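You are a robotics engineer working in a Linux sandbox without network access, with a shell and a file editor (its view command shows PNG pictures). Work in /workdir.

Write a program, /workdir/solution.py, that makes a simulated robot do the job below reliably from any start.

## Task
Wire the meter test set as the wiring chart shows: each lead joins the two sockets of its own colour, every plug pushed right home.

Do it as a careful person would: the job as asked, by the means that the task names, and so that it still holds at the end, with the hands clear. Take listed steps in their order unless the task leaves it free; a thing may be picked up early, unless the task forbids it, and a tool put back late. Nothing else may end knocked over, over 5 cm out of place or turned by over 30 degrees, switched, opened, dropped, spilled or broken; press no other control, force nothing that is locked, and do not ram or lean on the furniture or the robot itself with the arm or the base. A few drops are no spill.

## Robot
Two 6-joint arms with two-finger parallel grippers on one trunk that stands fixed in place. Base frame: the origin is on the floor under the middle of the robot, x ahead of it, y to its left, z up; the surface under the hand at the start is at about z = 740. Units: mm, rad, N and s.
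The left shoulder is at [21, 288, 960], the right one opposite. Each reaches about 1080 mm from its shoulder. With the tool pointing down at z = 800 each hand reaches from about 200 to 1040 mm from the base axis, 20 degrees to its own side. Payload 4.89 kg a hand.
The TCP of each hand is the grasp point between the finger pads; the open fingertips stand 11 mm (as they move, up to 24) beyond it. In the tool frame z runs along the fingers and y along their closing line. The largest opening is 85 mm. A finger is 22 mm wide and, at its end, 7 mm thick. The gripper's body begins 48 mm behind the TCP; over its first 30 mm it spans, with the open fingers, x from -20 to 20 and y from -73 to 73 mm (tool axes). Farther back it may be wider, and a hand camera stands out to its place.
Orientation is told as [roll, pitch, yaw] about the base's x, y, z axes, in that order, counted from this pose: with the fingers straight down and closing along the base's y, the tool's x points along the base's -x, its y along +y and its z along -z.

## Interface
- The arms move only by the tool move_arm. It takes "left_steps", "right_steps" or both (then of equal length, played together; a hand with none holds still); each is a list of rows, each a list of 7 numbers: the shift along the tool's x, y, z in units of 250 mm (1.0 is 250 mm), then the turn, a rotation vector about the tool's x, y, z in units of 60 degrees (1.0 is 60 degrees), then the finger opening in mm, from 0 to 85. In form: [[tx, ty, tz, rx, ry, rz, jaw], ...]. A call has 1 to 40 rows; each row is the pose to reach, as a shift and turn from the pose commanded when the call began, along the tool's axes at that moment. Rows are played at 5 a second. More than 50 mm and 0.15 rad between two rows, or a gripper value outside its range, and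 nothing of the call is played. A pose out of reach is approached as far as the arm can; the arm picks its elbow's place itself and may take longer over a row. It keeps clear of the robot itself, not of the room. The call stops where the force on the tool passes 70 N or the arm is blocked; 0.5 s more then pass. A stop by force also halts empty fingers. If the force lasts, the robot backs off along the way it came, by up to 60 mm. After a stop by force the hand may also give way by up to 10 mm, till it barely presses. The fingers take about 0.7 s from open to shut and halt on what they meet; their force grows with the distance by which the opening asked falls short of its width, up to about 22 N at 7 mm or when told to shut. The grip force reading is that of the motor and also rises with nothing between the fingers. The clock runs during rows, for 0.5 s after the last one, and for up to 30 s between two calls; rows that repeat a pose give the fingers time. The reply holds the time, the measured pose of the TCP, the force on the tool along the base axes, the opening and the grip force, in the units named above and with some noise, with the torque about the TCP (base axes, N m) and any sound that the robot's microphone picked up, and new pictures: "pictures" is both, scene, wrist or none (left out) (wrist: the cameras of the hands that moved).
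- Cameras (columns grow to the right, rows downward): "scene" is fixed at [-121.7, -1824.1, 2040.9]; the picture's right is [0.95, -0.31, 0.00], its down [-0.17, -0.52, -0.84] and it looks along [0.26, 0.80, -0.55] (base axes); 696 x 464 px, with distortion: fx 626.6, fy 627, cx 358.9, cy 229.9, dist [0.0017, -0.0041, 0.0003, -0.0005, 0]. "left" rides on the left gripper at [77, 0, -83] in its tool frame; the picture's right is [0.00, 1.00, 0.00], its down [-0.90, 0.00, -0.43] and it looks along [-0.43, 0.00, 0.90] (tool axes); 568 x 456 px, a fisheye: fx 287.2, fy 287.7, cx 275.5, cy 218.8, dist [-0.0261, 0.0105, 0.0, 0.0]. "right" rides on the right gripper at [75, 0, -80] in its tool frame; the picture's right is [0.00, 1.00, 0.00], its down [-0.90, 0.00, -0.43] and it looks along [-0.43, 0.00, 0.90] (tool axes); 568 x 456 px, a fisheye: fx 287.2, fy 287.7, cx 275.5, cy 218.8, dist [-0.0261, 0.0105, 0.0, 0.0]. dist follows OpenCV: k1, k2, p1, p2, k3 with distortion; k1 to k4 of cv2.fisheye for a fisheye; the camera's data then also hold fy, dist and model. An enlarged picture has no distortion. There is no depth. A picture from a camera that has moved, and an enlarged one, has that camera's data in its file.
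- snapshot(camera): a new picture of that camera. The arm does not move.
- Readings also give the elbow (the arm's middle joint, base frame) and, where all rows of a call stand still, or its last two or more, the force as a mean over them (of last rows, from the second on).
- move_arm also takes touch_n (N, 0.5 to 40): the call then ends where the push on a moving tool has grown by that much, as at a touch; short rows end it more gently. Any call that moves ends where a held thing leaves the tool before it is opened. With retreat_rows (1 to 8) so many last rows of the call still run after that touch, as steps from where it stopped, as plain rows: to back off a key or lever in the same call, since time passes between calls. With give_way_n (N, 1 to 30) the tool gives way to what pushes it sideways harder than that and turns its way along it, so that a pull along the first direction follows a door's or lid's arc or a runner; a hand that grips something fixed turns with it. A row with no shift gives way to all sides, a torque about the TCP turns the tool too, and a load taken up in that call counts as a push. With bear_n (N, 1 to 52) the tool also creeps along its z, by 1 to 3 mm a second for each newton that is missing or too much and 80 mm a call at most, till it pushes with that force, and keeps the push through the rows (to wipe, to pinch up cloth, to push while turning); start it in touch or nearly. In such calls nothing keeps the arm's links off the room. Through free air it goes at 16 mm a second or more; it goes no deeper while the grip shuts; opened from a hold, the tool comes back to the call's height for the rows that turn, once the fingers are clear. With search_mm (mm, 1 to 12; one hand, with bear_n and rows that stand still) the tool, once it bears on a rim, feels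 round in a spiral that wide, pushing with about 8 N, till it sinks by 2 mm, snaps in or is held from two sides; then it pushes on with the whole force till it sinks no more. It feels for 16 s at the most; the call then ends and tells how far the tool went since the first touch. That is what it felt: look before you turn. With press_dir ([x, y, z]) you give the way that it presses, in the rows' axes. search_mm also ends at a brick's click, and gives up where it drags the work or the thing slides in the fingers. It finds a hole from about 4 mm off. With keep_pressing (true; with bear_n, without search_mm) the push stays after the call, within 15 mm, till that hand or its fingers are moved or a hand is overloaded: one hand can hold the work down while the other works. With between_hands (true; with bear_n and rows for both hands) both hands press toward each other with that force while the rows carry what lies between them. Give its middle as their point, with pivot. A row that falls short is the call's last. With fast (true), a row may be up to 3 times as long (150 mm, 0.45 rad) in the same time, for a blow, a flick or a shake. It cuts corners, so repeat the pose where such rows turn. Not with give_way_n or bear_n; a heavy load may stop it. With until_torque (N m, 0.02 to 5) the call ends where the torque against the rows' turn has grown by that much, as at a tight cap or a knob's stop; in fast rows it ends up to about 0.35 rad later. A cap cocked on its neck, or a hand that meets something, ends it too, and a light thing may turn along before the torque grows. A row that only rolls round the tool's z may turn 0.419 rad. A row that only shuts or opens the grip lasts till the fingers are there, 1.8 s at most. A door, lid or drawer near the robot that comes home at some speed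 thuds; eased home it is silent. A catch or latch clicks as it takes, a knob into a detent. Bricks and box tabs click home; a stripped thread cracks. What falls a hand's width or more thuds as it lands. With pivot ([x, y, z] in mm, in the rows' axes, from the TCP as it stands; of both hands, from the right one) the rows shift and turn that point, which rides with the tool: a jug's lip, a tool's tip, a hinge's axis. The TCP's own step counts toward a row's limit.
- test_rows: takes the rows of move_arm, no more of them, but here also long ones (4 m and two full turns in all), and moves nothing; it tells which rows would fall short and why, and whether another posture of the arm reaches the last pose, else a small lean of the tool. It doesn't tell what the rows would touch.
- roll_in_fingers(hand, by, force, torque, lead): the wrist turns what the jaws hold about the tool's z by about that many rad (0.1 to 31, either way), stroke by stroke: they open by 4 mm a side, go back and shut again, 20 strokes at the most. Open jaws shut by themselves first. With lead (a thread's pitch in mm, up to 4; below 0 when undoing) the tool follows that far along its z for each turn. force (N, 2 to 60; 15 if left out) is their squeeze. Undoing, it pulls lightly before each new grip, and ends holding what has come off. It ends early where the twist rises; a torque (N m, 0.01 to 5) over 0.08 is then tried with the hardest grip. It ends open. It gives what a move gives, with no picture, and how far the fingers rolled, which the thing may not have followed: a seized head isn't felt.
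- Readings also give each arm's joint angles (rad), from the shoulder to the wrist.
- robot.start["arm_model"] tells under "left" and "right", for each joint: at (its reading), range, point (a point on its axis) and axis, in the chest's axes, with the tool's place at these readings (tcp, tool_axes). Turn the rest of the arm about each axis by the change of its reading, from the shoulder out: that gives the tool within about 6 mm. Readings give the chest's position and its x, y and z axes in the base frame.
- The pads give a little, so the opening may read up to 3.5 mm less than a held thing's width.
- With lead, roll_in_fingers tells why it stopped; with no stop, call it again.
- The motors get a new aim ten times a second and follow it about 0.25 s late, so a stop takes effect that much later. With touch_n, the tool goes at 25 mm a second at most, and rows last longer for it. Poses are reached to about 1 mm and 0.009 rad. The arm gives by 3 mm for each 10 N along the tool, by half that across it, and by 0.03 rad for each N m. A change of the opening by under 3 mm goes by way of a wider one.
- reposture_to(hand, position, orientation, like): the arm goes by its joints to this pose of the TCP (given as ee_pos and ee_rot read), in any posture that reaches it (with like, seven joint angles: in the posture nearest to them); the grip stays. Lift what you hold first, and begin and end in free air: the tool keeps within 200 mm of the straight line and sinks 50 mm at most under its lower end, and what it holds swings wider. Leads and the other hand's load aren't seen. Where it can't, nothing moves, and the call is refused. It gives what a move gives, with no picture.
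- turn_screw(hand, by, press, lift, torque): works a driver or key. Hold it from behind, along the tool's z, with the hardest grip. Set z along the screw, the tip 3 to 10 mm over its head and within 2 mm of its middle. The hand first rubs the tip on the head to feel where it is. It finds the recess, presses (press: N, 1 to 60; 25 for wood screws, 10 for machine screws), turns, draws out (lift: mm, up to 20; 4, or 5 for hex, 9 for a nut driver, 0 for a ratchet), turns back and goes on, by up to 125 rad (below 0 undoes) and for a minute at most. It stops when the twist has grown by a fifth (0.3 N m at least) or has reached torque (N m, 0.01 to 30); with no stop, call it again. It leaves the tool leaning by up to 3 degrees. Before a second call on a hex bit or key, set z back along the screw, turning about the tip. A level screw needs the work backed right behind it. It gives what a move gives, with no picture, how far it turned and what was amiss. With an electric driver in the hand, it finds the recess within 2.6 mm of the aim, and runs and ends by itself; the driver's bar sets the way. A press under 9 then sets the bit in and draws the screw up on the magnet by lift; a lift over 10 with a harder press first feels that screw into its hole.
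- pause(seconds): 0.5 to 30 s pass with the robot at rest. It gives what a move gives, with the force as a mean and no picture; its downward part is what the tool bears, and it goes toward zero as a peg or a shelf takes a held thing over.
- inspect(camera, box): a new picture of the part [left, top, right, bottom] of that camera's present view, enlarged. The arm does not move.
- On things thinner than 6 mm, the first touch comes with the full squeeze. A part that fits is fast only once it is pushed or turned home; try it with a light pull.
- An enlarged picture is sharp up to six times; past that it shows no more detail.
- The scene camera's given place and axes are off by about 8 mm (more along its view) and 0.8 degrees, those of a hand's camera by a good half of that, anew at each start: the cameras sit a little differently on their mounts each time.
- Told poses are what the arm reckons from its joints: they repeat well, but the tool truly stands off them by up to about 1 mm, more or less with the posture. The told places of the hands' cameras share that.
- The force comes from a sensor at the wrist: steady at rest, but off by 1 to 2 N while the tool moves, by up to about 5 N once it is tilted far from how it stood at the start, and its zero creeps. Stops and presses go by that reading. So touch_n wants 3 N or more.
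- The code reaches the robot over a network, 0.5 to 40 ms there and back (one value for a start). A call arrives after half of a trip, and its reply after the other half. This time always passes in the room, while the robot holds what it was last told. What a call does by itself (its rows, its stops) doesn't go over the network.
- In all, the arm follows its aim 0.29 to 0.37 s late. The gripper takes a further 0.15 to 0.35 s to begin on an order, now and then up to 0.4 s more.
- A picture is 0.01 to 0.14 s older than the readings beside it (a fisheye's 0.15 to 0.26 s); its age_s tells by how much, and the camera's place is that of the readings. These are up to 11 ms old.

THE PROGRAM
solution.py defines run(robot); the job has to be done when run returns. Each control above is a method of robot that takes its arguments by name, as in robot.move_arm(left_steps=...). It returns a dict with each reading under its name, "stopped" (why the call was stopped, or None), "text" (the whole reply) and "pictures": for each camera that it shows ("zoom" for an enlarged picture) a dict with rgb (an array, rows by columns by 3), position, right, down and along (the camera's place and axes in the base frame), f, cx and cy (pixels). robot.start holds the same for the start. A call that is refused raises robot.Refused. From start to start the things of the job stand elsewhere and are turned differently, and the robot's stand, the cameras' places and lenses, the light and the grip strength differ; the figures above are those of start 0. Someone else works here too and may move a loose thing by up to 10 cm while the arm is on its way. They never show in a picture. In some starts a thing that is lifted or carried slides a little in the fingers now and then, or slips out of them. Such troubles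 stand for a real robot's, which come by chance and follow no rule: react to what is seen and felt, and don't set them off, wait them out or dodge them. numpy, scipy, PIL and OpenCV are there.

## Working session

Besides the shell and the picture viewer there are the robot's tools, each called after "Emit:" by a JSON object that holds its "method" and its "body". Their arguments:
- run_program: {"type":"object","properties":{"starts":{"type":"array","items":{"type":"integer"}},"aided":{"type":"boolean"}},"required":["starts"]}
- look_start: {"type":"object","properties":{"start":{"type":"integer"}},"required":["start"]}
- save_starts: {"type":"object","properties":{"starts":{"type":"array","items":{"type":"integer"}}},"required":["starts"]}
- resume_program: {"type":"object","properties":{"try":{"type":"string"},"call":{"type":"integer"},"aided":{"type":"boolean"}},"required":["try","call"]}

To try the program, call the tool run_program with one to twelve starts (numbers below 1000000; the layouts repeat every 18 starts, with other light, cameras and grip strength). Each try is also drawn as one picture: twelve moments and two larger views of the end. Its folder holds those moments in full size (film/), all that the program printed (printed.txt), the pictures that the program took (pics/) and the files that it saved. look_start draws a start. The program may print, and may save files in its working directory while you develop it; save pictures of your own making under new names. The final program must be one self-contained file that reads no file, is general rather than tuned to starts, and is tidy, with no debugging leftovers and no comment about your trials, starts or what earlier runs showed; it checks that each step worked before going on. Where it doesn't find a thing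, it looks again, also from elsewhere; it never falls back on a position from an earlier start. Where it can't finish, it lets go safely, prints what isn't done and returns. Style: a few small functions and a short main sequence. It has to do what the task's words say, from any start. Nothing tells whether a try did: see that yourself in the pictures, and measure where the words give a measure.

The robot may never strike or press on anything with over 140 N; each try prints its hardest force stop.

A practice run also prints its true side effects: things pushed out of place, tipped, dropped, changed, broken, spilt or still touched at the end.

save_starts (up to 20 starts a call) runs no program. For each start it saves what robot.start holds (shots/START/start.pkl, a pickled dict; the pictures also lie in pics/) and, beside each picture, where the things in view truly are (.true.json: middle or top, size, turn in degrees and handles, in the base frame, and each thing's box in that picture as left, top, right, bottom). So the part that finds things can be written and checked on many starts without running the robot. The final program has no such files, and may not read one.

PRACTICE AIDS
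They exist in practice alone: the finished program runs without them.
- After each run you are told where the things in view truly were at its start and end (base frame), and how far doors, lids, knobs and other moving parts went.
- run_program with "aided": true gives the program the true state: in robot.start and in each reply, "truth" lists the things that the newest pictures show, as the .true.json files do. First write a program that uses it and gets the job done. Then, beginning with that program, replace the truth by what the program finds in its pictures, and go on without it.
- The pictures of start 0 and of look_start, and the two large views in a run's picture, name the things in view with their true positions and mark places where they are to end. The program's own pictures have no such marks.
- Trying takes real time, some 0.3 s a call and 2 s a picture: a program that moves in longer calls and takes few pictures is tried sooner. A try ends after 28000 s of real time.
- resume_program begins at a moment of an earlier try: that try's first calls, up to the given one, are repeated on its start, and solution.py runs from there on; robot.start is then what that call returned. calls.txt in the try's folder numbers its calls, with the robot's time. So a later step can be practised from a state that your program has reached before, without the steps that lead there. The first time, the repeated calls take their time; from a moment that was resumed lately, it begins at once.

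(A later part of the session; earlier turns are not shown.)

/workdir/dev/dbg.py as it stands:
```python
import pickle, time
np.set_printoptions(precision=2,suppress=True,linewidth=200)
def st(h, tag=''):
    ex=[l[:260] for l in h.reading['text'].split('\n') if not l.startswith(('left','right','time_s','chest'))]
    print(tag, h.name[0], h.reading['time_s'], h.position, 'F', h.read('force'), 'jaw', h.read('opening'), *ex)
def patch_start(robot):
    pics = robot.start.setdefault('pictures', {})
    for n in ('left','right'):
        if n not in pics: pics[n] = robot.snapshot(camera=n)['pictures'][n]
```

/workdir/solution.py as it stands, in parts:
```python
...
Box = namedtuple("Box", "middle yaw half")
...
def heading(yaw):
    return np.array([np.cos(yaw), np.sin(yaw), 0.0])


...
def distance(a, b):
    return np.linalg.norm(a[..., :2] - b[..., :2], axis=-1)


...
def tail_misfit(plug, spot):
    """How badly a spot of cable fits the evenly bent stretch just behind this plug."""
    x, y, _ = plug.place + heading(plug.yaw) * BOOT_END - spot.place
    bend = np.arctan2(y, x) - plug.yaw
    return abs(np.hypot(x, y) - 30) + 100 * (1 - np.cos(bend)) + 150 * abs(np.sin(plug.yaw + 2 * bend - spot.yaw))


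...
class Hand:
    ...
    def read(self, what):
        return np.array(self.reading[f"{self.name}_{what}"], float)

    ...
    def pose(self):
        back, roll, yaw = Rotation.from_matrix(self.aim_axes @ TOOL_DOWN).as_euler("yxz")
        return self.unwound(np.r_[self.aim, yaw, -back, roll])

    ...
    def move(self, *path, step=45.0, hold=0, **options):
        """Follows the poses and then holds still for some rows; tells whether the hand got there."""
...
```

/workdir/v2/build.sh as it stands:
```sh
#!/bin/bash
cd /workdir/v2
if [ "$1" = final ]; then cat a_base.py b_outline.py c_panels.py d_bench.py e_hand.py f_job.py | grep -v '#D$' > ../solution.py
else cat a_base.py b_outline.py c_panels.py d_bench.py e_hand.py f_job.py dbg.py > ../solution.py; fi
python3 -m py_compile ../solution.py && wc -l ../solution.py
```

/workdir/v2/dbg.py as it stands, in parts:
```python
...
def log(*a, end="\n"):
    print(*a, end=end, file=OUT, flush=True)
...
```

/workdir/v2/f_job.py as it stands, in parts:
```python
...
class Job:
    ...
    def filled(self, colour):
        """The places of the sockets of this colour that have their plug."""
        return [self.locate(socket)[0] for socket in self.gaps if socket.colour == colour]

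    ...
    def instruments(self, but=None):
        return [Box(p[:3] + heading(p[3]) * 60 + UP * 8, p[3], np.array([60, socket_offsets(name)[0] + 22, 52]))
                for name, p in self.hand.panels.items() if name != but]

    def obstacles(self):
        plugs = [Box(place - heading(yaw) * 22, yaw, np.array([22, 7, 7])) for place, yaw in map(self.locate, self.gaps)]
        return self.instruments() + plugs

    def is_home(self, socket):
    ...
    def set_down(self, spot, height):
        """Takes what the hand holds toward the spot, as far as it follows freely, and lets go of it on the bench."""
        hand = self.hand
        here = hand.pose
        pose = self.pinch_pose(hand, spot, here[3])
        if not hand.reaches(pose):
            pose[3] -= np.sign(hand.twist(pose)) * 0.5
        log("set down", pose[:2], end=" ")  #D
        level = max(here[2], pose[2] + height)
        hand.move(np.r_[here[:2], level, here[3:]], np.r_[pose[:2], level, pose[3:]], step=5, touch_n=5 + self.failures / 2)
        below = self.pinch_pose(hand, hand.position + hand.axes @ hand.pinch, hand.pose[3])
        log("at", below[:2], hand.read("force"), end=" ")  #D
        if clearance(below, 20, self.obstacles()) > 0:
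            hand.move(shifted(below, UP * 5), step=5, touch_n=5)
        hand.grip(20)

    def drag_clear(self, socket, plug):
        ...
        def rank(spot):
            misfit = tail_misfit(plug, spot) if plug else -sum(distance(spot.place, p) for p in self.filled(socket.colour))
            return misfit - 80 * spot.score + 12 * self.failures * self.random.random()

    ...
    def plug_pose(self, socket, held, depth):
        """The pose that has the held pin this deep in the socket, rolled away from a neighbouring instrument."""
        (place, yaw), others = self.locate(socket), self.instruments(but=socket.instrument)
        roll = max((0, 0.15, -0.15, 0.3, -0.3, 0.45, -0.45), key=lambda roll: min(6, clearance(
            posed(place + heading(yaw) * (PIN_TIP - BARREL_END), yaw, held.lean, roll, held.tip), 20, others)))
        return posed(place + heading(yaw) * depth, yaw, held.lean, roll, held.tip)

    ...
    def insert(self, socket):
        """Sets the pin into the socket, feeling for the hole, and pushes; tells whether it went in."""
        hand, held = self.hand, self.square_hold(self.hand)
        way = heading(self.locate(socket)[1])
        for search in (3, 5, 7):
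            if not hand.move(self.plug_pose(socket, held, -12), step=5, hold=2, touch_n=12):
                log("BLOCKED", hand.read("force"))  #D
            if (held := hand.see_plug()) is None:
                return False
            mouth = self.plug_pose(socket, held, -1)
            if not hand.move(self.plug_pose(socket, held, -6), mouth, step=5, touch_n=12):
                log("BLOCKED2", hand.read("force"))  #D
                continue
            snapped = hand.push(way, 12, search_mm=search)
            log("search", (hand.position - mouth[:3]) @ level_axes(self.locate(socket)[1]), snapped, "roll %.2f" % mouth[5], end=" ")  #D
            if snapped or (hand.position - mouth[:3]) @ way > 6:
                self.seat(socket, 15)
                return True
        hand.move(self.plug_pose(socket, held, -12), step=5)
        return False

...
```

```bash
cd /workdir/v2 && cat d_bench.py e_hand.py dbg.py
```

```text
# ---- Seeing the leads on the bench

# Zones (shade, weight, back, front, inner, outer) to either side of a plug's or a cable's axis.
PLUG_ZONES = [("own", 0.55, -15, 15, 2.5, 5.2), ("own", 0.15, -15, 15, 0, 2.5), ("own", 0.2, -35, -17, 0, 1.8),
              ("own", -0.4, -15, 15, 7, 10), ("own", -0.15, -30, -19, 5, 9), ("own", -0.25, 19, 28, 3, 7),
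              ("own", -0.25, 24, 44, 0, 2.2), ("bench", 0.1, -15, 15, 7.5, 11), ("bench", -0.4, -15, 15, 0, 5),
              ("bench", -0.15, 20, 30, 0, 1.2)]
CABLE_ZONES = [("own", 1.0, -12, 12, 0, 1.3), ("clutter", -2.0, -13, 13, 3.5, 15)]


def zone_kernel(zones, yaw, step):
    x, y = np.mgrid[-45:45 + step / 2:step, -45:45 + step / 2:step]
    along, across = x * np.cos(yaw) + y * np.sin(yaw), np.abs(y * np.cos(yaw) - x * np.sin(yaw))
    kernel = np.zeros(x.shape, np.float32)
    for _, weight, back, front, inner, outer in zones:
        depth = np.minimum.reduce([along - back, front - along, across - (inner or -step), outer - across])
        inside = np.clip(depth / step + 0.5, 0, 1)
        kernel += weight * inside / inside.sum()
    return kernel


class BenchMap:
    """A level grid at the height of a lying plug, with a mask for each shade that the view shows on it."""

    def __init__(self, view, grid, hidden):
        self.grid, self.step = grid, grid[1, 0, 0] - grid[0, 0, 0]
        log_rgb = view.sample(grid)
        seen = ~np.isnan(log_rgb[..., 0]) & ~hidden
        rgb, blueness = np.exp(np.nan_to_num(log_rgb, nan=3.0)) - 19.5, log_rgb[..., 2] - log_rgb[..., 0]
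        if seen.any():
            typical = np.percentile(blueness[seen], 70, method="nearest")
            rgb *= BENCH_RGB / np.median(rgb[seen & (np.abs(blueness - typical) < 0.06)], axis=0)
        hue, saturation, light = cv2.split(cv2.cvtColor(rgb, cv2.COLOR_RGB2HSV))
        hue[hue > 320] -= 360

        def within(ranges):
            tests = [(low <= v) & (v <= high) for v, (low, high) in zip((hue, saturation, light), ranges)]
            return np.float32(seen & np.all(tests, axis=0))

        bench = within(SHADES["bench"])
        light = light * self.mean(bench, 50) / (self.mean(bench * light, 50) + 1e-3)
        top = np.zeros_like(bench)
        if (bare := cv2.findNonZero(np.uint8(self.mean(bench, 9) > 0.99))) is not None:
            cv2.fillConvexPoly(top, cv2.convexHull(bare), 1)
        self.masks = {shade: within(ranges) * top for shade, ranges in SHADES.items()}
        self.masks["clutter"] = 1 - self.masks["bench"]

    def mean(self, image, width):
        return cv2.blur(image, (int(width / self.step) | 1,) * 2)

    def match(self, zones, colour, yaws, least):
        """The places and directions that show these zones, the best first."""
        scores = np.zeros((len(yaws), *self.grid.shape[:2]), np.float32)
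        for (k, yaw), shade in product(enumerate(yaws), {zone[0] for zone in zones}):
            kernel = zone_kernel([zone for zone in zones if zone[0] == shade], yaw, self.step)
            mask = self.masks[colour if shade == "own" else shade]
            scores[k] += cv2.filter2D(mask, -1, kernel, borderType=cv2.BORDER_CONSTANT)
        best, finds = scores.max(0), []
        while best.max() > least:
            i, j = np.unravel_index(best.argmax(), best.shape)
            finds.append(Find(float(best[i, j]), self.grid[i, j], yaws[scores[:, i, j].argmax()]))
            offsets = np.abs((self.grid - self.grid[i, j]) @ level_axes(finds[-1].yaw))
            best[(offsets[..., 0] < 30) & (offsets[..., 1] < 10)] = 0
        return finds

    def room(self, place, yaw):
        """How far the bench is bare to the left and right of a plug's axis, over a finger's width."""
        across = np.arange(PLUG_RADIUS + 3 * self.step, 20, 0.5)
        along = place + np.arange(-11.0, 12.5, 0.5)[:, None, None] * heading(yaw)
        widths = []
        for side in (1, -1):
            cells = (along + side * across[:, None] * leftward(yaw) - self.grid[0, 0]) / self.step
            bare = cv2.remap(self.masks["bench"], np.float32(cells[..., 1::-1]), None, cv2.INTER_LINEAR)
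            widths.append(across[np.argmax(np.r_[bare.mean(0)[:-1] < 0.9, True])])
        return np.array(widths)

    def pin_crossed(self, plug):
        """Whether a cable runs across the plug's pin, where it might be trapped against the panel."""
        rooms = [self.room(plug.place + heading(plug.yaw) * ahead, plug.yaw) for ahead in (BARREL_END, PIN_TIP - 4)]
        return np.min(rooms, axis=0).max() < 10


def tail_misfit(plug, spot):
    """How badly a spot of cable fits the evenly bent stretch just behind this plug."""
    x, y, _ = plug.place + heading(plug.yaw) * BOOT_END - spot.place
    bend = np.arctan2(y, x) - plug.yaw
    return abs(np.hypot(x, y) - 30) + 100 * (1 - np.cos(bend)) + 150 * abs(np.sin(plug.yaw + 2 * bend - spot.yaw))


def hidden_cells(view, hand, grid, boxes):
    """Where the fingers or the boxes stand between the camera and the grid."""
    sight = (grid - view.position) @ hand.axes
    edge = np.array([14.0, 0.0, FINGER_REACH]) - (view.position - hand.position) @ hand.axes
    hidden = np.uint8(sight[..., 0] * edge[2] < sight[..., 2] * edge[0])
    for box in boxes:
        rays = box.middle + (CUBE * (box.half + 2)) @ level_axes(box.yaw).T - view.position
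        shadow = view.position + rays * (grid[0, 0, 2] - view.position[2]) / rays[:, 2:]
        cells = (shadow - grid[0, 0])[:, 1::-1] / (grid[1, 0, 0] - grid[0, 0, 0])
        cv2.fillConvexPoly(hidden, cv2.convexHull(np.int32(cells)), 1)
    return hidden > 0


# ---- The hands

def hand_shape(opening):
    """Points on the gripper and its camera, in the tool frame."""
    depths = np.arange(-110, FINGER_REACH + 1, 2.0)
    wide = np.interp(depths, [-110, -65, -45, -27, -13, 0, 24], [45, 66, 56, 35, 20, 13, 7])
    wide += np.interp(depths, [-65, -27], [0, opening / 2])
    thick = np.interp(depths, [-90, -75, -20, -12], [38, 20, 20, 11])
    rim = np.array([(x, y) for x in np.linspace(-1, 1, 5) for y in np.linspace(-1, 1, 9)])
    gripper = [np.c_[rim * [x, y], np.full(len(rim), z)] for x, y, z in zip(thick, wide, depths)]
    camera = np.array(list(product(range(45, 106, 10), range(-25, 26, 10), range(-115, -54, 10))))
    return np.concatenate([*gripper, camera])


def clearance(pose, opening, boxes):
    """About how far the hand stays from the nearest of the boxes; below zero where it cuts into one."""
    points = pose[:3] + hand_shape(opening) @ tool_axes(*pose[3:]).T
    return min((np.abs((points - box.middle) @ level_axes(box.yaw)) - box.half).max(1).min() for box in boxes)


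class Hand:
    """One arm with its gripper and camera, and the panels as that camera places them."""

    def __init__(self, robot, name):
        self.robot, self.name, self.reading = robot, name, robot.start
        self.side = 1 if name == "left" else -1
        self.base = np.add(robot.start["chest position"], robot.start["arm_model"][name]["point"][0])
        self.jaw, self.mount, self.panels = 20.0, np.zeros(6), {}
        self.aim, self.aim_axes = self.position, self.axes
        self.pinch = np.array([0.0, 0.0, PINCH_DEPTH])
        self.lens = dict(robot.start["pictures"][name])
        camera = View(self.lens)
        self.camera_position = (camera.position - self.position) @ self.axes
        self.camera_axes = self.axes.T @ camera.axes

    def read(self, what):
        return np.array(self.reading[f"{self.name}_{what}"], float)

    @property
    def position(self):
        return self.read("ee_pos")

    @property
    def axes(self):
        return Rotation.from_euler("xyz", self.read("ee_rot")).as_matrix() @ TOOL_DOWN

    @property
    def holds_plug(self):
        return 9 < self.read("opening") < 17

    @property
    def pose(self):
        back, roll, yaw = Rotation.from_matrix(self.aim_axes @ TOOL_DOWN).as_euler("yxz")
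        return self.unwound(np.r_[self.aim, yaw, -back, roll])

    def span(self, place):
        return distance(place, self.base)

    def bearing(self, place):
        """The direction in which the arm's links lie when the hand is there."""
        x, y = place[:2] - self.base[:2]
        return np.arctan2(y, x) + self.side * np.arcsin(min(1.0, WRIST_OFFSET / self.span(place)))

    def twist(self, pose):
        """How far the last joint is turned from its middle."""
        return (pose[3] - self.bearing(pose) + np.pi) % (2 * np.pi) - np.pi

    def unwound(self, pose):
        return np.r_[pose[:3], self.bearing(pose) + self.twist(pose), pose[4:]]

    def reaches(self, pose):
        return MIN_SPAN < self.span(pose) < MAX_SPAN and abs(self.twist(pose)) < MAX_TWIST

    def row(self, pose):
        turn = Rotation.from_matrix(self.aim_axes.T @ tool_axes(*pose[3:])).as_rotvec()
        return [*((pose[:3] - self.aim) @ self.aim_axes / 250).tolist(), *(turn * 3 / np.pi).tolist(), self.jaw]

    def play(self, rows, **options):
        self.reading = self.robot.move_arm(**{f"{self.name}_steps": rows}, **options)
        note_call(self)  #D

    def follow(self, position, axes):
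        """Keeps track of the commanded pose, from which the next rows count."""
        turn = Rotation.from_matrix(axes.T @ self.axes).as_rotvec()
        self.aim = position + 0.3 * (self.position - position)
        self.aim_axes = axes @ Rotation.from_rotvec(turn * (1 if np.linalg.norm(turn) > 0.03 else 0.3)).as_matrix()

    def move(self, *path, step=45.0, hold=0, **options):
        """Follows the poses and then holds still for some rows; tells whether the hand got there."""
        poses = [self.pose]
        for goal in map(self.unwound, path):
            change = goal - poses[-1]
            count = int(max(np.linalg.norm(change[:3]) / step, np.linalg.norm(change[3:]) / 0.13)) + 1
            poses += list(np.linspace(poses[-1], goal, count + 1)[1:])
        poses += poses[-1:] * hold
        for first in range(1, len(poses), 40):
            part = poses[first:first + 40]
            self.play([self.row(pose) for pose in part], **options)
            arrived = not self.reading["stopped"] and np.linalg.norm(self.position - part[-1][:3]) < 8
            self.follow(part[-1][:3] if arrived else self.position, tool_axes(*part[-1][3:]))
            if not arrived:
                log("short", self.name, self.position - part[-1][:3]) if not self.reading["stopped"] else 0  #D
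                return False
        return True

    def travel(self, *path, hold=0):
        """Moves the empty hand, first drawing it back along its fingers and up over the instruments."""
        here = self.pose
        if here[2] < CLEAR_Z - 25:
            back = shifted(here, self.axes[:, 2] * -25)
            path = (back, np.r_[back[:2], CLEAR_Z - 15, back[3:]], *path)
        return self.move(*path, hold=hold)

    def park(self):
        self.travel(posed(self.base + [320, self.side * 80, 140]))

    def grip(self, opening):
        self.jaw = float(opening)
        self.play([[0.0] * 6 + [self.jaw]])
        self.follow(self.position, self.aim_axes)

    def lower(self, pose):
        """Sinks till the fingers touch down, and eases off; tells whether that was at about this pose."""
        if self.move(shifted(pose, UP * 14), step=5, touch_n=6):
            self.move(shifted(pose, UP * -3), step=3, touch_n=3)
        self.move(shifted(self.pose, UP * 0.7))
        log("down %.1f open %.0f" % (self.position[2] - pose[2], self.jaw), end=" ")  #D
        return self.position[2] < pose[2] + 4.5

    def push(self, way, force, **search):
        """Pushes the held plug that way with that force; tells whether it was heard to snap in."""
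        self.play([[0.0] * 6 + [self.jaw]] * 5, bear_n=force, press_dir=(way @ self.aim_axes).tolist(), **search)
        self.follow(self.position, self.aim_axes)
        return "snap" in self.reading["text"]

    def facing(self, target, reach, yaw, lean):
        """The pose from which the camera has the target in the middle of its picture."""
        return posed(target, yaw, lean, point=self.camera_position + self.camera_axes[:, 2] * reach)

    def look(self, points=None):
        """The camera's whole picture, or an enlarged one that takes in these points."""
        if points is None:
            return View(self.robot.snapshot(camera=self.name)["pictures"][self.name], self.mount)
        right, down, along = (self.axes @ self.camera_axes).T
        lens = dict(self.lens, position=self.position + self.axes @ self.camera_position,
                    right=right, down=down, along=along)
        pixels = View(lens, self.mount).project(points)
        size = np.array(lens["rgb"].shape[1::-1])
        low = np.clip(pixels.min(0), 0, size - 40)
        high = np.clip(pixels.max(0), low + 40, size)
        box = [int(v) for v in (*low, *high)]
        return View(self.robot.inspect(camera=self.name, box=box)["pictures"]["zoom"], self.mount)

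    def see_plug(self):
        """Where the pin's tip is in the tool frame and the lean that levels the plug; None if none is well held."""
        if not self.holds_plug:
            log("no plug, jaw", self.read("opening"))  #D
            return None
        to_tool = tool_axes(0, LEAN).T
        middle, axes = self.position + self.axes @ (self.pinch + to_tool[:, 0] * PINCH_BACK), self.axes @ to_tool
        view = self.look(middle + (CUBE * [41, 8, 4]) @ axes.T)
        score, shift, (pitch, yaw) = fit_outline(view, plug_outline(), middle, axes, [3.5, 0.8, 2.5, 0.09, 0.01])
        log("held %.2f" % score, shift, "p%.0f jaw %.1f" % (np.degrees(pitch), self.read("opening")), self.read("force"))  #D
        if score < 0.45 or abs(pitch) > 0.25 or abs(shift[0]) > 11:
            return None
        along = Rotation.from_euler("yz", [pitch, yaw]).apply(AHEAD)
        tip = self.pinch + to_tool @ (AHEAD * PINCH_BACK + shift + along * PIN_TIP)
        self.pinch[1] += shift[1]
        return Held(tip, LEAN + pitch)


EXTRA = False
RESUME = None
import time, pickle, io, traceback
np.set_printoptions(precision=1, suppress=True, linewidth=200)
JOB = []
LOG, CALLS, OUT, EVENTS = [], [0], open("log.txt", "w"), []
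def log(*a, end="\n"):
    print(*a, end=end, file=OUT, flush=True)
def note_call(h):
    t = h.reading["text"]; s = h.reading["stopped"]
    if "heard" in t: log("[%s]" % t.split("heard")[1].split("\n")[0][2:40], end=" ")
    if s and "as much as was asked" in s: log("[T]", end=" ")
    elif s and not any(k in s for k in ("it sank", "touch", "grown")): log("[!%s]" % s[:110], end=" ")
_run = run
def run(robot):
    pics = robot.start.setdefault("pictures", {})
    for n in ("left", "right"):
        if n not in pics: pics[n] = robot.snapshot(camera=n)["pictures"][n]
    class Counted:
        start, Refused = robot.start, robot.Refused
        def __getattr__(self, name):
            def call(**k):
                CALLS[0] += 1
                return getattr(robot, name)(**k)
            return call
    wire = Job.plug_in
    def plug_in(self, sockets):
        JOB[:] = [self]
        pickle.dump(dict(hand=self.hands.index(self.hand), gaps={tuple(k): v for k, v in self.gaps.items()}, last_y=self.last_y,
                         hands=[dict(mount=h.mount, panels=h.panels, pinch=h.pinch) for h in self.hands]), open("state%d.pkl" % CALLS[0], "wb"))
        r = wire(self, sockets)
        if not r: EVENTS.append(sockets[0].colour)
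        return r
    Job.plug_in = plug_in
    try:
        if RESUME:
            job = Job(Counted()); job.hand.jaw = job.hands[0].jaw = 20.0
            RESUME(job); job.hand.park(); print(job.gaps); return
        _run(Counted())
        if EXTRA:
            job = JOB[0]; log("\nEXTRA 0 t0 [!", *job.hands[0].panels.values())
            job.find_instruments()
            for socket in SOCKETS[::5]:
                for turn in (0.4, -0.4):
                    g = seat_gap(job.view_socket(socket, turn), *job.locate(socket)); log("G %.2f" % LOG[-1], g and round(g, 1), round(job.gaps.get(socket, 99), 1))
            job.hand.jaw = 85.0; m = job.hand.panels["meter"]
            job.hand.travel(posed(np.array([m[0] - 150, m[1], 1050.0]), 0, 1.1), hold=2)
            robot.inspect(camera=job.hand.name, box=[150, 90, 400, 330])
            job.hand.park()
    except Exception: log(traceback.format_exc()); print(traceback.format_exc()[-600:])
    print("retries:", " ".join(EVENTS))
```

```bash
cd /workdir/v2 && python3 - <<'E'
import re
p='f_job.py'; s=open(p).read()
s=s.replace('''            if not hand.move(self.plug_pose(socket, held, -12), step=5, hold=2, touch_n=12):
                log("BLOCKED", hand.read("force"))  #D
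''','''            hand.move(self.plug_pose(socket, held, -12), step=5, hold=2, touch_n=12)
''')
s=s.replace('''        plugs = [Box(place - heading(yaw) * 22, yaw, np.array([22, 7, 7])) for place, yaw in map(self.locate, self.gaps)]
        return self.instruments() + plugs
''','''        return self.instruments() + [Box(place - heading(yaw) * 22, yaw, np.array([22, 7, 7]))
                                     for place, yaw in map(self.locate, self.gaps)]
''')
s=s.replace('''        hand.move(np.r_[here[:2], level, here[3:]], np.r_[pose[:2], level, pose[3:]], step=5, touch_n=5 + self.failures / 2)
''','''        hand.move(np.r_[here[:2], level, here[3:]], np.r_[pose[:2], level, pose[3:]],
                  step=5, touch_n=5 + self.failures / 2)
''')
s=s.replace('''            misfit = tail_misfit(plug, spot) if plug else -sum(distance(spot.place, p) for p in self.filled(socket.colour))
            return misfit''','''            away = sum(distance(spot.place, place) for place in self.filled(socket.colour))
            misfit = tail_misfit(plug, spot) if plug else -away
            return misfit''')
open(p,'w').write(s)
E
./build.sh final && awk 'length>120{print FILENAME": "FNR": "length}' ../solution.py; grep -n -i 'log(\|LOG\|CALLS\|note_call\|#D' ../solution.py; ./build.sh; cp ../solution.py keep_016.py
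```

```text
943 ../solution.py
120:    def log_rgb(self):
121:        return np.log(self.picture["rgb"].astype(np.float32) + 20)
126:        down, right = np.gradient(cv2.GaussianBlur(self.log_rgb, (0, 0), 1.3), axis=(0, 1))
143:        """Log colours where this grid of points appears; NaN outside the picture."""
145:        return cv2.remap(self.log_rgb, pixels, None, cv2.INTER_LINEAR, borderValue=[np.nan] * 3)
197:    wanted = np.log(np.array([PRINT_RGB[c] for c in CHART[name] * 2 + ["panel"] * len(gaps)]) + 20.0)
289:        log_rgb = view.sample(grid)
290:        seen = ~np.isnan(log_rgb[..., 0]) & ~hidden
291:        rgb, blueness = np.exp(np.nan_to_num(log_rgb, nan=3.0)) - 19.5, log_rgb[..., 2] - log_rgb[..., 0]
1020 ../solution.py
```

Emit:
{"method": "run_program", "body": {"starts": [20,21,24,26,29,32,33,36,37,40,70,58]}}

```text
start 20: the program ran to its end; ended at 1214 s after 478 calls; force stops 0; side effects: none; picture: runs/016_start20/film.png
truly, at the start (base frame, mm): brown test lead middle [450.0, -150.0, 743.0]; brown test plug middle [435.0, -29.0, 746.0], turned 0.0 degrees; brown test plug middle [475.0, -29.0, 746.0], turned 0.0 degrees; black test lead middle [383.0, -150.0, 744.0]; black test plug middle [367.0, -29.0, 746.0], turned 0.0 degrees; black test plug middle [407.0, -29.0, 746.0], turned 0.0 degrees; grey test lead middle [321.0, -395.0, 743.0]; grey test plug middle [435.0, -438.0, 746.0], turned -118.0 degrees; grey test plug middle [416.0, -473.0, 746.0], turned -118.0 degrees; blue test lead middle [510.0, 192.0, 744.0]; blue test plug middle [469.0, 307.0, 746.0], turned 11.0 degrees; blue test plug middle [508.0, 314.0, 746.0], turned 11.0 degrees; red test lead middle [404.0, 165.0, 743.0]; red test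 plug middle [370.0, 283.0, 746.0], turned 8.0 degrees; red test plug middle [410.0, 288.0, 746.0], turned 8.0 degrees; yellow test lead middle [330.0, -77.0, 743.0]
truly, at the end (base frame, mm): brown test lead middle [489.0, 110.0, 775.0]; brown test plug middle [568.0, 3.0, 782.0], turned -90.0 degrees; brown test plug middle [594.0, 211.0, 782.0], turned -86.0 degrees; black test lead middle [474.0, 83.0, 776.0]; black test plug middle [596.0, 177.0, 782.0], turned -88.0 degrees; black test plug middle [568.0, -31.0, 782.0], turned -90.0 degrees; grey test lead middle [487.0, 44.0, 772.0]; grey test plug middle [568.0, -65.0, 782.0], turned -90.0 degrees; grey test plug middle [598.0, 143.0, 782.0], turned -87.0 degrees; blue test lead middle [478.0, 93.0, 770.0]; blue test plug middle [600.0, 109.0, 782.0], turned 94.0 degrees; blue test plug middle [568.0, 37.0, 782.0], turned -90.0 degrees; red test lead middle [473.0, -179.0, 765.0]; red test plug middle [567.0, -265.0, 782.0], turned -98.0 degrees; red test plug middle [568.0, -99.0, 782.0], turned -90.0 degrees; yellow test lead middle [474.0, -223.0, 763.0]
retries: blue brown black black black

start 21: the program ran to its end; ended at 1009 s after 392 calls; force stops 0; side effects: none; picture: runs/016_start21/film.png
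truly, at the start (base frame, mm): brown test lead middle [448.0, -148.0, 744.0]; brown test plug middle [437.0, -26.0, 746.0], turned -3.0 degrees; brown test plug middle [478.0, -28.0, 746.0], turned -3.0 degrees; black test lead middle [383.0, -150.0, 744.0]; black test plug middle [367.0, -29.0, 746.0], turned 0.0 degrees; black test plug middle [408.0, -29.0, 746.0], turned 0.0 degrees; grey test lead middle [295.0, -457.0, 743.0]; grey test plug middle [412.0, -423.0, 746.0], turned -82.0 degrees; grey test plug middle [418.0, -463.0, 746.0], turned -82.0 degrees; blue test lead middle [499.0, 149.0, 743.0]; blue test plug middle [454.0, 263.0, 746.0], turned 14.0 degrees; blue test plug middle [493.0, 272.0, 746.0], turned 14.0 degrees; red test lead middle [442.0, 78.0, 743.0]; red test plug middle [370.0, 177.0, 746.0], turned 28.0 degrees; red test plug middle [405.0, 196.0, 746.0], turned 28.0 degrees; yellow test lead middle [317.0, -161.0, 743.0]
truly, at the end (base frame, mm): brown test lead middle [456.0, 103.0, 761.0]; brown test plug middle [549.0, 220.0, 782.0], turned -84.0 degrees; brown test plug middle [576.0, 4.0, 782.0], turned -91.0 degrees; black test lead middle [458.0, 71.0, 761.0]; black test plug middle [553.0, 186.0, 782.0], turned -84.0 degrees; black test plug middle [576.0, -30.0, 782.0], turned -91.0 degrees; grey test lead middle [488.0, 50.0, 772.0]; grey test plug middle [556.0, 153.0, 782.0], turned -84.0 degrees; grey test plug middle [575.0, -64.0, 782.0], turned -91.0 degrees; blue test lead middle [476.0, 115.0, 761.0]; blue test plug middle [577.0, 38.0, 782.0], turned -91.0 degrees; blue test plug middle [559.0, 119.0, 782.0], turned -84.0 degrees; red test lead middle [487.0, -204.0, 772.0]; red test plug middle [569.0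, -281.0, 782.0], turned -90.0 degrees; red test plug middle [575.0, -98.0, 782.0], turned -91.0 degrees; yellow test lead middle [486.0, -235.0, 764.0]
retries:

start 24: the program ran to its end; ended at 1075 s after 404 calls; force stops 0; side effects: none; picture: runs/016_start24/film.png
truly, at the start (base frame, mm): brown test lead middle [550.0, -50.0, 743.0]; brown test plug middle [535.0, 71.0, 746.0], turned 0.0 degrees; brown test plug middle [575.0, 71.0, 746.0], turned 0.0 degrees; black test lead middle [482.0, -50.0, 743.0]; black test plug middle [467.0, 71.0, 746.0], turned 0.0 degrees; black test plug middle [507.0, 71.0, 746.0], turned 0.0 degrees; grey test lead middle [416.0, -370.0, 744.0]; grey test plug middle [531.0, -328.0, 746.0], turned -78.0 degrees; grey test plug middle [539.0, -367.0, 746.0], turned -78.0 degrees; blue test lead middle [579.0, 304.0, 743.0]; blue test plug middle [542.0, 420.0, 746.0], turned 10.0 degrees; blue test plug middle [581.0, 427.0, 746.0], turned 10.0 degrees; red test lead middle [517.0, 200.0, 745.0]; red test plug middle [492.0, 320.0, 746.0], turned 2.0 degrees; red test plug middle [513.0, 319.0, 746.0], turned 9.0 degrees; yellow test lead middle [413.0, -99.0, 743.0]
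truly, at the end (base frame, mm): brown test lead middle [628.0, 223.0, 767.0]; brown test plug middle [668.0, 316.0, 782.0], turned -90.0 degrees; brown test plug middle [698.0, 111.0, 782.0], turned -98.0 degrees; black test lead middle [611.0, 194.0, 769.0]; black test plug middle [668.0, 282.0, 782.0], turned -90.0 degrees; black test plug middle [693.0, 77.0, 782.0], turned -98.0 degrees; grey test lead middle [591.0, 154.0, 772.0]; grey test plug middle [668.0, 248.0, 782.0], turned -89.0 degrees; grey test plug middle [688.0, 44.0, 782.0], turned -98.0 degrees; blue test lead middle [574.0, 155.0, 758.0]; blue test plug middle [668.0, 214.0, 782.0], turned -89.0 degrees; blue test plug middle [702.0, 145.0, 782.0], turned -97.0 degrees; red test lead middle [592.0, -87.0, 761.0]; red test plug middle [684.0, 10.0, 782.0], turned 82.0 degrees; red test plug middle [668.0, -180.0, 782.0], turned 90.0 degrees; yellow test lead middle [583.0, -113.0, 759.0]
retries: red

start 26: the program ran to its end; ended at 1011 s after 390 calls; force stops 0; side effects: none; picture: runs/016_start26/film.png
truly, at the start (base frame, mm): brown test lead middle [450.0, -150.0, 743.0]; brown test plug middle [435.0, -29.0, 746.0], turned 0.0 degrees; brown test plug middle [475.0, -29.0, 746.0], turned 0.0 degrees; black test lead middle [383.0, -150.0, 744.0]; black test plug middle [367.0, -29.0, 746.0], turned 0.0 degrees; black test plug middle [408.0, -29.0, 746.0], turned 0.0 degrees; grey test lead middle [341.0, -415.0, 744.0]; grey test plug middle [461.0, -436.0, 746.0], turned -108.0 degrees; grey test plug middle [448.0, -475.0, 746.0], turned -109.0 degrees; blue test lead middle [480.0, 180.0, 744.0]; blue test plug middle [453.0, 299.0, 746.0],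 turned 4.0 degrees; blue test plug middle [493.0, 302.0, 746.0], turned 4.0 degrees; red test lead middle [344.0, 102.0, 743.0]; red test plug middle [372.0, 221.0, 746.0], turned -22.0 degrees; red test plug middle [410.0, 206.0, 746.0], turned -22.0 degrees; yellow test lead middle [321.0, -150.0, 743.0]
truly, at the end (base frame, mm): brown test lead middle [489.0, 121.0, 763.0]; brown test plug middle [606.0, 224.0, 782.0], turned -94.0 degrees; brown test plug middle [582.0, 6.0, 782.0], turned -87.0 degrees; black test lead middle [540.0, 95.0, 775.0]; black test plug middle [604.0, 190.0, 782.0], turned -94.0 degrees; black test plug middle [584.0, -28.0, 782.0], turned -87.0 degrees; grey test lead middle [500.0, 49.0, 771.0]; grey test plug middle [586.0, -62.0, 782.0], turned -87.0 degrees; grey test plug middle [601.0, 156.0, 782.0], turned -95.0 degrees; blue test lead middle [475.0, 91.0, 758.0]; blue test plug middle [599.0, 123.0, 782.0], turned -94.0 degrees; blue test plug middle [580.0, 39.0, 782.0], turned -87.0 degrees; red test lead middle [484.0, -188.0, 769.0]; red test plug middle [568.0, -280.0, 782.0], turned -91.0 degrees; red test plug middle [588.0, -96.0, 782.0], turned -87.0 degrees; yellow test lead middle [491.0, -235.0, 766.0]
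retries: green

start 29: the program ran to its end; ended at 1800 s after 874 calls; force stops 1, the hardest at 70 N; side effects: none; picture: runs/016_start29/film.png
truly, at the start (base frame, mm): brown test lead middle [450.0, -150.0, 743.0]; brown test plug middle [435.0, -29.0, 746.0], turned 0.0 degrees; brown test plug middle [475.0, -29.0, 746.0], turned 0.0 degrees; black test lead middle [383.0, -150.0, 744.0]; black test plug middle [367.0, -29.0, 746.0], turned 0.0 degrees; black test plug middle [408.0, -29.0, 746.0], turned 0.0 degrees; grey test lead middle [339.0, -442.0, 744.0]; grey test plug middle [460.0, -431.0, 746.0], turned -94.0 degrees; grey test plug middle [458.0, -472.0, 746.0], turned -94.0 degrees; blue test lead middle [483.0, 201.0, 743.0]; blue test plug middle [463.0, 321.0, 746.0], turned 1.0 degrees; blue test plug middle [503.0, 322.0, 746.0], turned 1.0 degrees; red test lead middle [397.0, 187.0, 743.0]; red test plug middle [389.0, 309.0, 746.0], turned -4.0 degrees; red test plug middle [428.0, 306.0, 746.0], turned -4.0 degrees; yellow test lead middle [320.0, -143.0, 743.0]
truly, at the end (base frame, mm): brown test lead middle [476.0, 78.0, 764.0]; brown test plug middle [596.0, 1.0, 782.0], turned -92.0 degrees; brown test plug middle [529.0, 195.0, 782.0], turned -81.0 degrees; black test lead middle [519.0, 102.0, 781.0]; black test plug middle [594.0, -32.0, 782.0], turned -94.0 degrees; black test plug middle [534.0, 161.0, 782.0], turned -81.0 degrees; grey test lead middle [473.0, 20.0, 771.0]; grey test plug middle [592.0, -66.0, 782.0], turned -93.0 degrees; grey test plug middle [536.0, 127.0, 782.0], turned -81.0 degrees; blue test lead middle [457.0, 59.0, 760.0]; blue test plug middle [544.0,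 95.0, 782.0], turned -82.0 degrees; blue test plug middle [598.0, 36.0, 782.0], turned -92.0 degrees; red test lead middle [487.0, -185.0, 765.0]; red test plug middle [568.0, -280.0, 782.0], turned -91.0 degrees; red test plug middle [590.0, -100.0, 782.0], turned -93.0 degrees; yellow test lead middle [486.0, -225.0, 768.0]
retries: brown brown brown grey

start 32: the program ran to its end; ended at 987 s after 386 calls; force stops 0; side effects: none; picture: runs/016_start32/film.png
truly, at the start (base frame, mm): brown test lead middle [446.0, -146.0, 743.0]; brown test plug middle [437.0, -24.0, 746.0], turned -3.0 degrees; brown test plug middle [477.0, -26.0, 746.0], turned -3.0 degrees; black test lead middle [378.0, -162.0, 744.0]; black test plug middle [367.0, -40.0, 746.0], turned -2.0 degrees; black test plug middle [408.0, -42.0, 746.0], turned -2.0 degrees; grey test lead middle [397.0, -482.0, 744.0]; grey test plug middle [505.0, -424.0, 746.0], turned -70.0 degrees; grey test plug middle [518.0, -461.0, 746.0], turned -70.0 degrees; blue test lead middle [441.0, 137.0, 744.0]; blue test plug middle [453.0, 258.0, 746.0], turned -14.0 degrees; blue test plug middle [493.0, 248.0, 746.0], turned -14.0 degrees; red test lead middle [396.0, 156.0, 743.0]; red test plug middle [369.0, 275.0, 746.0], turned 5.0 degrees; red test plug middle [410.0, 278.0, 746.0], turned 5.0 degrees; yellow test lead middle [317.0, -150.0, 743.0]
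truly, at the end (base frame, mm): brown test lead middle [478.0, 111.0, 762.0]; brown test plug middle [593.0, 219.0, 782.0], turned -81.0 degrees; brown test plug middle [578.0, 10.0, 782.0], turned -89.0 degrees; black test lead middle [510.0, 93.0, 771.0]; black test plug middle [578.0, -24.0, 782.0], turned -90.0 degrees; black test plug middle [599.0, 185.0, 782.0], turned -83.0 degrees; grey test lead middle [513.0, 53.0, 777.0]; grey test plug middle [604.0, 152.0, 782.0], turned -80.0 degrees; grey test plug middle [578.0, -58.0, 782.0], turned -90.0 degrees; blue test lead middle [479.0, 93.0, 759.0]; blue test plug middle [609.0, 118.0, 782.0], turned -81.0 degrees; blue test plug middle [577.0, 44.0, 782.0], turned -89.0 degrees; red test lead middle [479.0, -178.0, 767.0]; red test plug middle [564.0, -259.0, 782.0], turned -95.0 degrees; red test plug middle [579.0, -92.0, 782.0], turned -90.0 degrees; yellow test lead middle [482.0, -224.0, 764.0]
retries:

start 33: the program ran to its end; ended at 1031 s after 404 calls; force stops 0; side effects: none; picture: runs/016_start33/film.png
truly, at the start (base frame, mm): brown test lead middle [450.0, -150.0, 743.0]; brown test plug middle [435.0, -29.0, 746.0], turned 0.0 degrees; brown test plug middle [475.0, -29.0, 746.0], turned 0.0 degrees; black test lead middle [383.0, -150.0, 744.0]; black test plug middle [367.0, -29.0, 746.0], turned 0.0 degrees; black test plug middle [408.0, -29.0, 746.0], turned 0.0 degrees; grey test lead middle [303.0, -482.0, 744.0]; grey test plug middle [407.0, -418.0, 746.0], turned -66.0 degrees; grey test plug middle [423.0, -454.0, 746.0], turned -66.0 degrees; blue test lead middle [487.0, 175.0, 743.0]; blue test plug middle [448.0, 290.0, 746.0], turned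 11.0 degrees; blue test plug middle [487.0, 297.0, 746.0], turned 11.0 degrees; red test lead middle [381.0, 165.0, 743.0]; red test plug middle [366.0, 286.0, 746.0], turned -1.0 degrees; red test plug middle [406.0, 286.0, 746.0], turned -1.0 degrees; yellow test lead middle [318.0, -196.0, 743.0]
truly, at the end (base frame, mm): brown test lead middle [513.0, 115.0, 771.0]; brown test plug middle [565.0, 208.0, 782.0], turned -86.0 degrees; brown test plug middle [594.0, 3.0, 782.0], turned -92.0 degrees; black test lead middle [510.0, 81.0, 766.0]; black test plug middle [567.0, 175.0, 782.0], turned -85.0 degrees; black test plug middle [592.0, -31.0, 782.0], turned -92.0 degrees; grey test lead middle [493.0, 38.0, 774.0]; grey test plug middle [570.0, 141.0, 782.0], turned -84.0 degrees; grey test plug middle [591.0, -65.0, 782.0], turned -92.0 degrees; blue test lead middle [469.0, 54.0, 757.0]; blue test plug middle [572.0, 107.0, 782.0], turned -85.0 degrees; blue test plug middle [595.0, 37.0, 782.0], turned -92.0 degrees; red test lead middle [480.0, -177.0, 770.0]; red test plug middle [568.0, -280.0, 782.0], turned -91.0 degrees; red test plug middle [590.0, -99.0, 782.0], turned -92.0 degrees; yellow test lead middle [482.0, -221.0, 766.0]
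retries: yellow

start 36: the program ran to its end; ended at 986 s after 380 calls; force stops 0; side effects: none; picture: runs/016_start36/film.png
truly, at the start (base frame, mm): brown test lead middle [497.0, -214.0, 743.0]; brown test plug middle [434.0, -109.0, 746.0], turned 24.0 degrees; brown test plug middle [470.0, -93.0, 746.0], turned 24.0 degrees; black test lead middle [380.0, -145.0, 744.0]; black test plug middle [370.0, -24.0, 746.0], turned -3.0 degrees; black test plug middle [411.0, -26.0, 746.0], turned -3.0 degrees; grey test lead middle [345.0, -418.0, 744.0]; grey test plug middle [467.0, -409.0, 746.0], turned -95.0 degrees; grey test plug middle [464.0, -449.0, 746.0], turned -95.0 degrees; blue test lead middle [425.0, 123.0, 744.0]; blue test plug middle [457.0, 240.0, 746.0], turned -24.0 degrees; blue test plug middle [493.0, 224.0, 746.0], turned -24.0 degrees; red test lead middle [402.0, 138.0, 745.0]; red test plug middle [376.0, 257.0, 746.0], turned 4.0 degrees; red test plug middle [416.0, 260.0, 746.0], turned 4.0 degrees; yellow test lead middle [317.0, -145.0, 743.0]
truly, at the end (base frame, mm): brown test lead middle [500.0, 122.0, 773.0]; brown test plug middle [560.0, 213.0, 782.0], turned 104.0 degrees; brown test plug middle [601.0, 11.0, 782.0], turned -95.0 degrees; black test lead middle [475.0, 63.0, 762.0]; black test plug middle [568.0, 180.0, 782.0], turned -76.0 degrees; black test plug middle [598.0, -23.0, 782.0], turned -95.0 degrees; grey test lead middle [496.0, 37.0, 768.0]; grey test plug middle [595.0, -56.0, 782.0], turned -95.0 degrees; grey test plug middle [577.0, 147.0, 782.0], turned -77.0 degrees; blue test lead middle [485.0, 52.0, 756.0]; blue test plug middle [585.0, 114.0, 782.0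], turned -75.0 degrees; blue test plug middle [603.0, 45.0, 782.0], turned 83.0 degrees; red test lead middle [500.0, -187.0, 769.0]; red test plug middle [587.0, -280.0, 782.0], turned -87.0 degrees; red test plug middle [591.0, -90.0, 782.0], turned -95.0 degrees; yellow test lead middle [502.0, -227.0, 764.0]
retries:

start 37: the program ran to its end; ended at 1019 s after 402 calls; force stops 0; side effects: none; picture: runs/016_start37/film.png
truly, at the start (base frame, mm): brown test lead middle [544.0, -51.0, 745.0]; brown test plug middle [538.0, 71.0, 746.0], turned -6.0 degrees; brown test plug middle [580.0, 67.0, 746.0], turned -6.0 degrees; black test lead middle [494.0, -50.0, 748.0]; black test plug middle [471.0, 71.0, 746.0], turned -15.0 degrees; black test plug middle [510.0, 71.0, 746.0], turned 0.0 degrees; grey test lead middle [439.0, -356.0, 744.0]; grey test plug middle [550.0, -307.0, 746.0], turned -75.0 degrees; grey test plug middle [561.0, -345.0, 746.0], turned -75.0 degrees; blue test lead middle [546.0, 182.0, 743.0]; blue test plug middle [541.0, 304.0, 746.0], turned -7.0 degrees; blue test plug middle [583.0, 298.0, 746.0], turned -8.0 degrees; red test lead middle [534.0, 291.0, 744.0]; red test plug middle [497.0, 407.0, 746.0], turned 11.0 degrees; red test plug middle [538.0, 415.0, 746.0], turned 11.0 degrees; yellow test lead middle [448.0, 23.0, 743.0]
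truly, at the end (base frame, mm): brown test lead middle [583.0, 214.0, 762.0]; brown test plug middle [694.0, 318.0, 782.0], turned -84.0 degrees; brown test plug middle [688.0, 111.0, 782.0], turned -91.0 degrees; black test lead middle [584.0, 180.0, 763.0]; black test plug middle [697.0, 285.0, 782.0], turned -84.0 degrees; black test plug middle [688.0, 77.0, 782.0], turned -91.0 degrees; grey test lead middle [618.0, 156.0, 774.0]; grey test plug middle [701.0, 251.0, 782.0], turned -84.0 degrees; grey test plug middle [687.0, 43.0, 782.0], turned -91.0 degrees; blue test lead middle [597.0, 207.0, 760.0]; blue test plug middle [689.0, 144.0, 782.0], turned -92.0 degrees; blue test plug middle [704.0, 217.0, 782.0], turned -84.0 degrees; red test lead middle [600.0, -83.0, 765.0]; red test plug middle [697.0, -169.0, 782.0], turned -90.0 degrees; red test plug middle [687.0, 8.0, 782.0], turned -91.0 degrees; yellow test lead middle [602.0, -123.0, 764.0]
retries:

start 40: the program ran to its end; ended at 1080 s after 428 calls; force stops 0; side effects: none; picture: runs/016_start40/film.png
truly, at the start (base frame, mm): brown test lead middle [591.0, -126.0, 743.0]; brown test plug middle [578.0, -5.0, 746.0], turned -3.0 degrees; brown test plug middle [618.0, -7.0, 746.0], turned -3.0 degrees; black test lead middle [522.0, 20.0, 744.0]; black test plug middle [547.0, 140.0, 746.0], turned -21.0 degrees; black test plug middle [585.0, 125.0, 746.0], turned -21.0 degrees; grey test lead middle [492.0, -331.0, 744.0]; grey test plug middle [613.0, -320.0, 746.0], turned -93.0 degrees; grey test plug middle [611.0, -360.0, 746.0], turned -94.0 degrees; blue test lead middle [603.0, 165.0, 743.0]; blue test plug middle [632.0, 284.0, 746.0], turned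 -23.0 degrees; blue test plug middle [669.0, 268.0, 746.0], turned -23.0 degrees; red test lead middle [482.0, 172.0, 743.0]; red test plug middle [478.0, 294.0, 746.0], turned -7.0 degrees; red test plug middle [517.0, 289.0, 746.0], turned -7.0 degrees; yellow test lead middle [513.0, -48.0, 744.0]
truly, at the end (base frame, mm): brown test lead middle [636.0, 209.0, 759.0]; brown test plug middle [736.0, 321.0, 782.0], turned 88.0 degrees; brown test plug middle [730.0, 113.0, 782.0], turned -94.0 degrees; black test lead middle [657.0, 217.0, 772.0]; black test plug middle [727.0, 79.0, 782.0], turned -94.0 degrees; black test plug middle [735.0, 287.0, 782.0], turned -93.0 degrees; grey test lead middle [640.0, 159.0, 771.0]; grey test plug middle [724.0, 45.0, 782.0], turned -95.0 degrees; grey test plug middle [734.0, 253.0, 782.0], turned -92.0 degrees; blue test lead middle [623.0, 210.0, 755.0]; blue test plug middle [733.0, 219.0, 782.0], turned -91.0 degrees; blue test plug middle [732.0, 147.0, 782.0], turned -93.0 degrees; red test lead middle [645.0, -91.0, 778.0]; red test plug middle [722.0, 11.0, 782.0], turned -95.0 degrees; red test plug middle [720.0, -178.0, 782.0], turned -91.0 degrees; yellow test lead middle [612.0, -114.0, 759.0]
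retries: blue brown grey

start 70: the program ran to its end; ended at 1061 s after 426 calls; force stops 0; side effects: none; picture: runs/016_start70/film.png
truly, at the start (base frame, mm): brown test lead middle [456.0, -226.0, 743.0]; brown test plug middle [426.0, -108.0, 746.0], turned 7.0 degrees; brown test plug middle [465.0, -104.0, 746.0], turned 7.0 degrees; black test lead middle [359.0, -82.0, 745.0]; black test plug middle [391.0, 36.0, 746.0], turned -26.0 degrees; black test plug middle [428.0, 19.0, 746.0], turned -26.0 degrees; grey test lead middle [321.0, -454.0, 744.0]; grey test plug middle [436.0, -415.0, 746.0], turned -79.0 degrees; grey test plug middle [443.0, -454.0, 746.0], turned -80.0 degrees; blue test lead middle [464.0, 99.0, 745.0]; blue test plug middle [419.0, 211.0, 746.0], turned 24.0 degrees; blue test plug middle [476.0, 224.0, 746.0], turned 12.0 degrees; red test lead middle [424.0, 184.0, 743.0]; red test plug middle [376.0, 296.0, 746.0], turned 15.0 degrees; red test plug middle [414.0, 307.0, 746.0], turned 15.0 degrees; yellow test lead middle [334.0, -172.0, 748.0]
truly, at the end (base frame, mm): brown test lead middle [465.0, 108.0, 763.0]; brown test plug middle [576.0, 218.0, 782.0], turned -84.0 degrees; brown test plug middle [568.0, 3.0, 782.0], turned -90.0 degrees; black test lead middle [535.0, 61.0, 781.0]; black test plug middle [579.0, 184.0, 782.0], turned -83.0 degrees; black test plug middle [568.0, -31.0, 782.0], turned -90.0 degrees; grey test lead middle [498.0, 50.0, 775.0]; grey test plug middle [583.0, 150.0, 782.0], turned -83.0 degrees; grey test plug middle [568.0, -65.0, 782.0], turned -90.0 degrees; blue test lead middle [462.0, 86.0, 759.0]; blue test plug middle [586.0, 116.0,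 782.0], turned -84.0 degrees; blue test plug middle [568.0, 37.0, 782.0], turned -90.0 degrees; red test lead middle [475.0, -196.0, 775.0]; red test plug middle [568.0, -99.0, 782.0], turned -90.0 degrees; red test plug middle [568.0, -280.0, 782.0], turned 90.0 degrees; yellow test lead middle [461.0, -224.0, 756.0]
retries: black black

start 58: the program ran to its end; ended at 1113 s after 442 calls; force stops 0; side effects: none; picture: runs/016_start58/film.png
truly, at the start (base frame, mm): brown test lead middle [591.0, -126.0, 743.0]; brown test plug middle [578.0, -5.0, 746.0], turned -3.0 degrees; brown test plug middle [618.0, -7.0, 746.0], turned -3.0 degrees; black test lead middle [522.0, 20.0, 744.0]; black test plug middle [547.0, 140.0, 746.0], turned -21.0 degrees; black test plug middle [585.0, 125.0, 746.0], turned -21.0 degrees; grey test lead middle [492.0, -331.0, 744.0]; grey test plug middle [613.0, -320.0, 746.0], turned -93.0 degrees; grey test plug middle [611.0, -360.0, 746.0], turned -94.0 degrees; blue test lead middle [603.0, 165.0, 743.0]; blue test plug middle [632.0, 284.0, 746.0], turned -23.0 degrees; blue test plug middle [669.0, 268.0, 746.0], turned -23.0 degrees; red test lead middle [482.0, 172.0, 743.0]; red test plug middle [478.0, 294.0, 746.0], turned -7.0 degrees; red test plug middle [517.0, 289.0, 746.0], turned -7.0 degrees; yellow test lead middle [513.0, -48.0, 744.0]
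truly, at the end (base frame, mm): brown test lead middle [627.0, 226.0, 765.0]; brown test plug middle [736.0, 321.0, 782.0], turned -91.0 degrees; brown test plug middle [730.0, 113.0, 782.0], turned -95.0 degrees; black test lead middle [649.0, 190.0, 775.0]; black test plug middle [735.0, 287.0, 782.0], turned -92.0 degrees; black test plug middle [727.0, 79.0, 782.0], turned -95.0 degrees; grey test lead middle [640.0, 157.0, 770.0]; grey test plug middle [724.0, 45.0, 782.0], turned -95.0 degrees; grey test plug middle [734.0, 253.0, 782.0], turned -92.0 degrees; blue test lead middle [664.0, 238.0, 770.0]; blue test plug middle [733.0, 219.0, 782.0], turned 91.0 degrees; blue test plug middle [733.0, 147.0, 782.0], turned -94.0 degrees; red test lead middle [633.0, -85.0, 774.0]; red test plug middle [722.0, 11.0, 782.0], turned -95.0 degrees; red test plug middle [721.0, -178.0, 782.0], turned 94.0 degrees; yellow test lead middle [612.0, -114.0, 759.0]
retries: blue brown black grey
```

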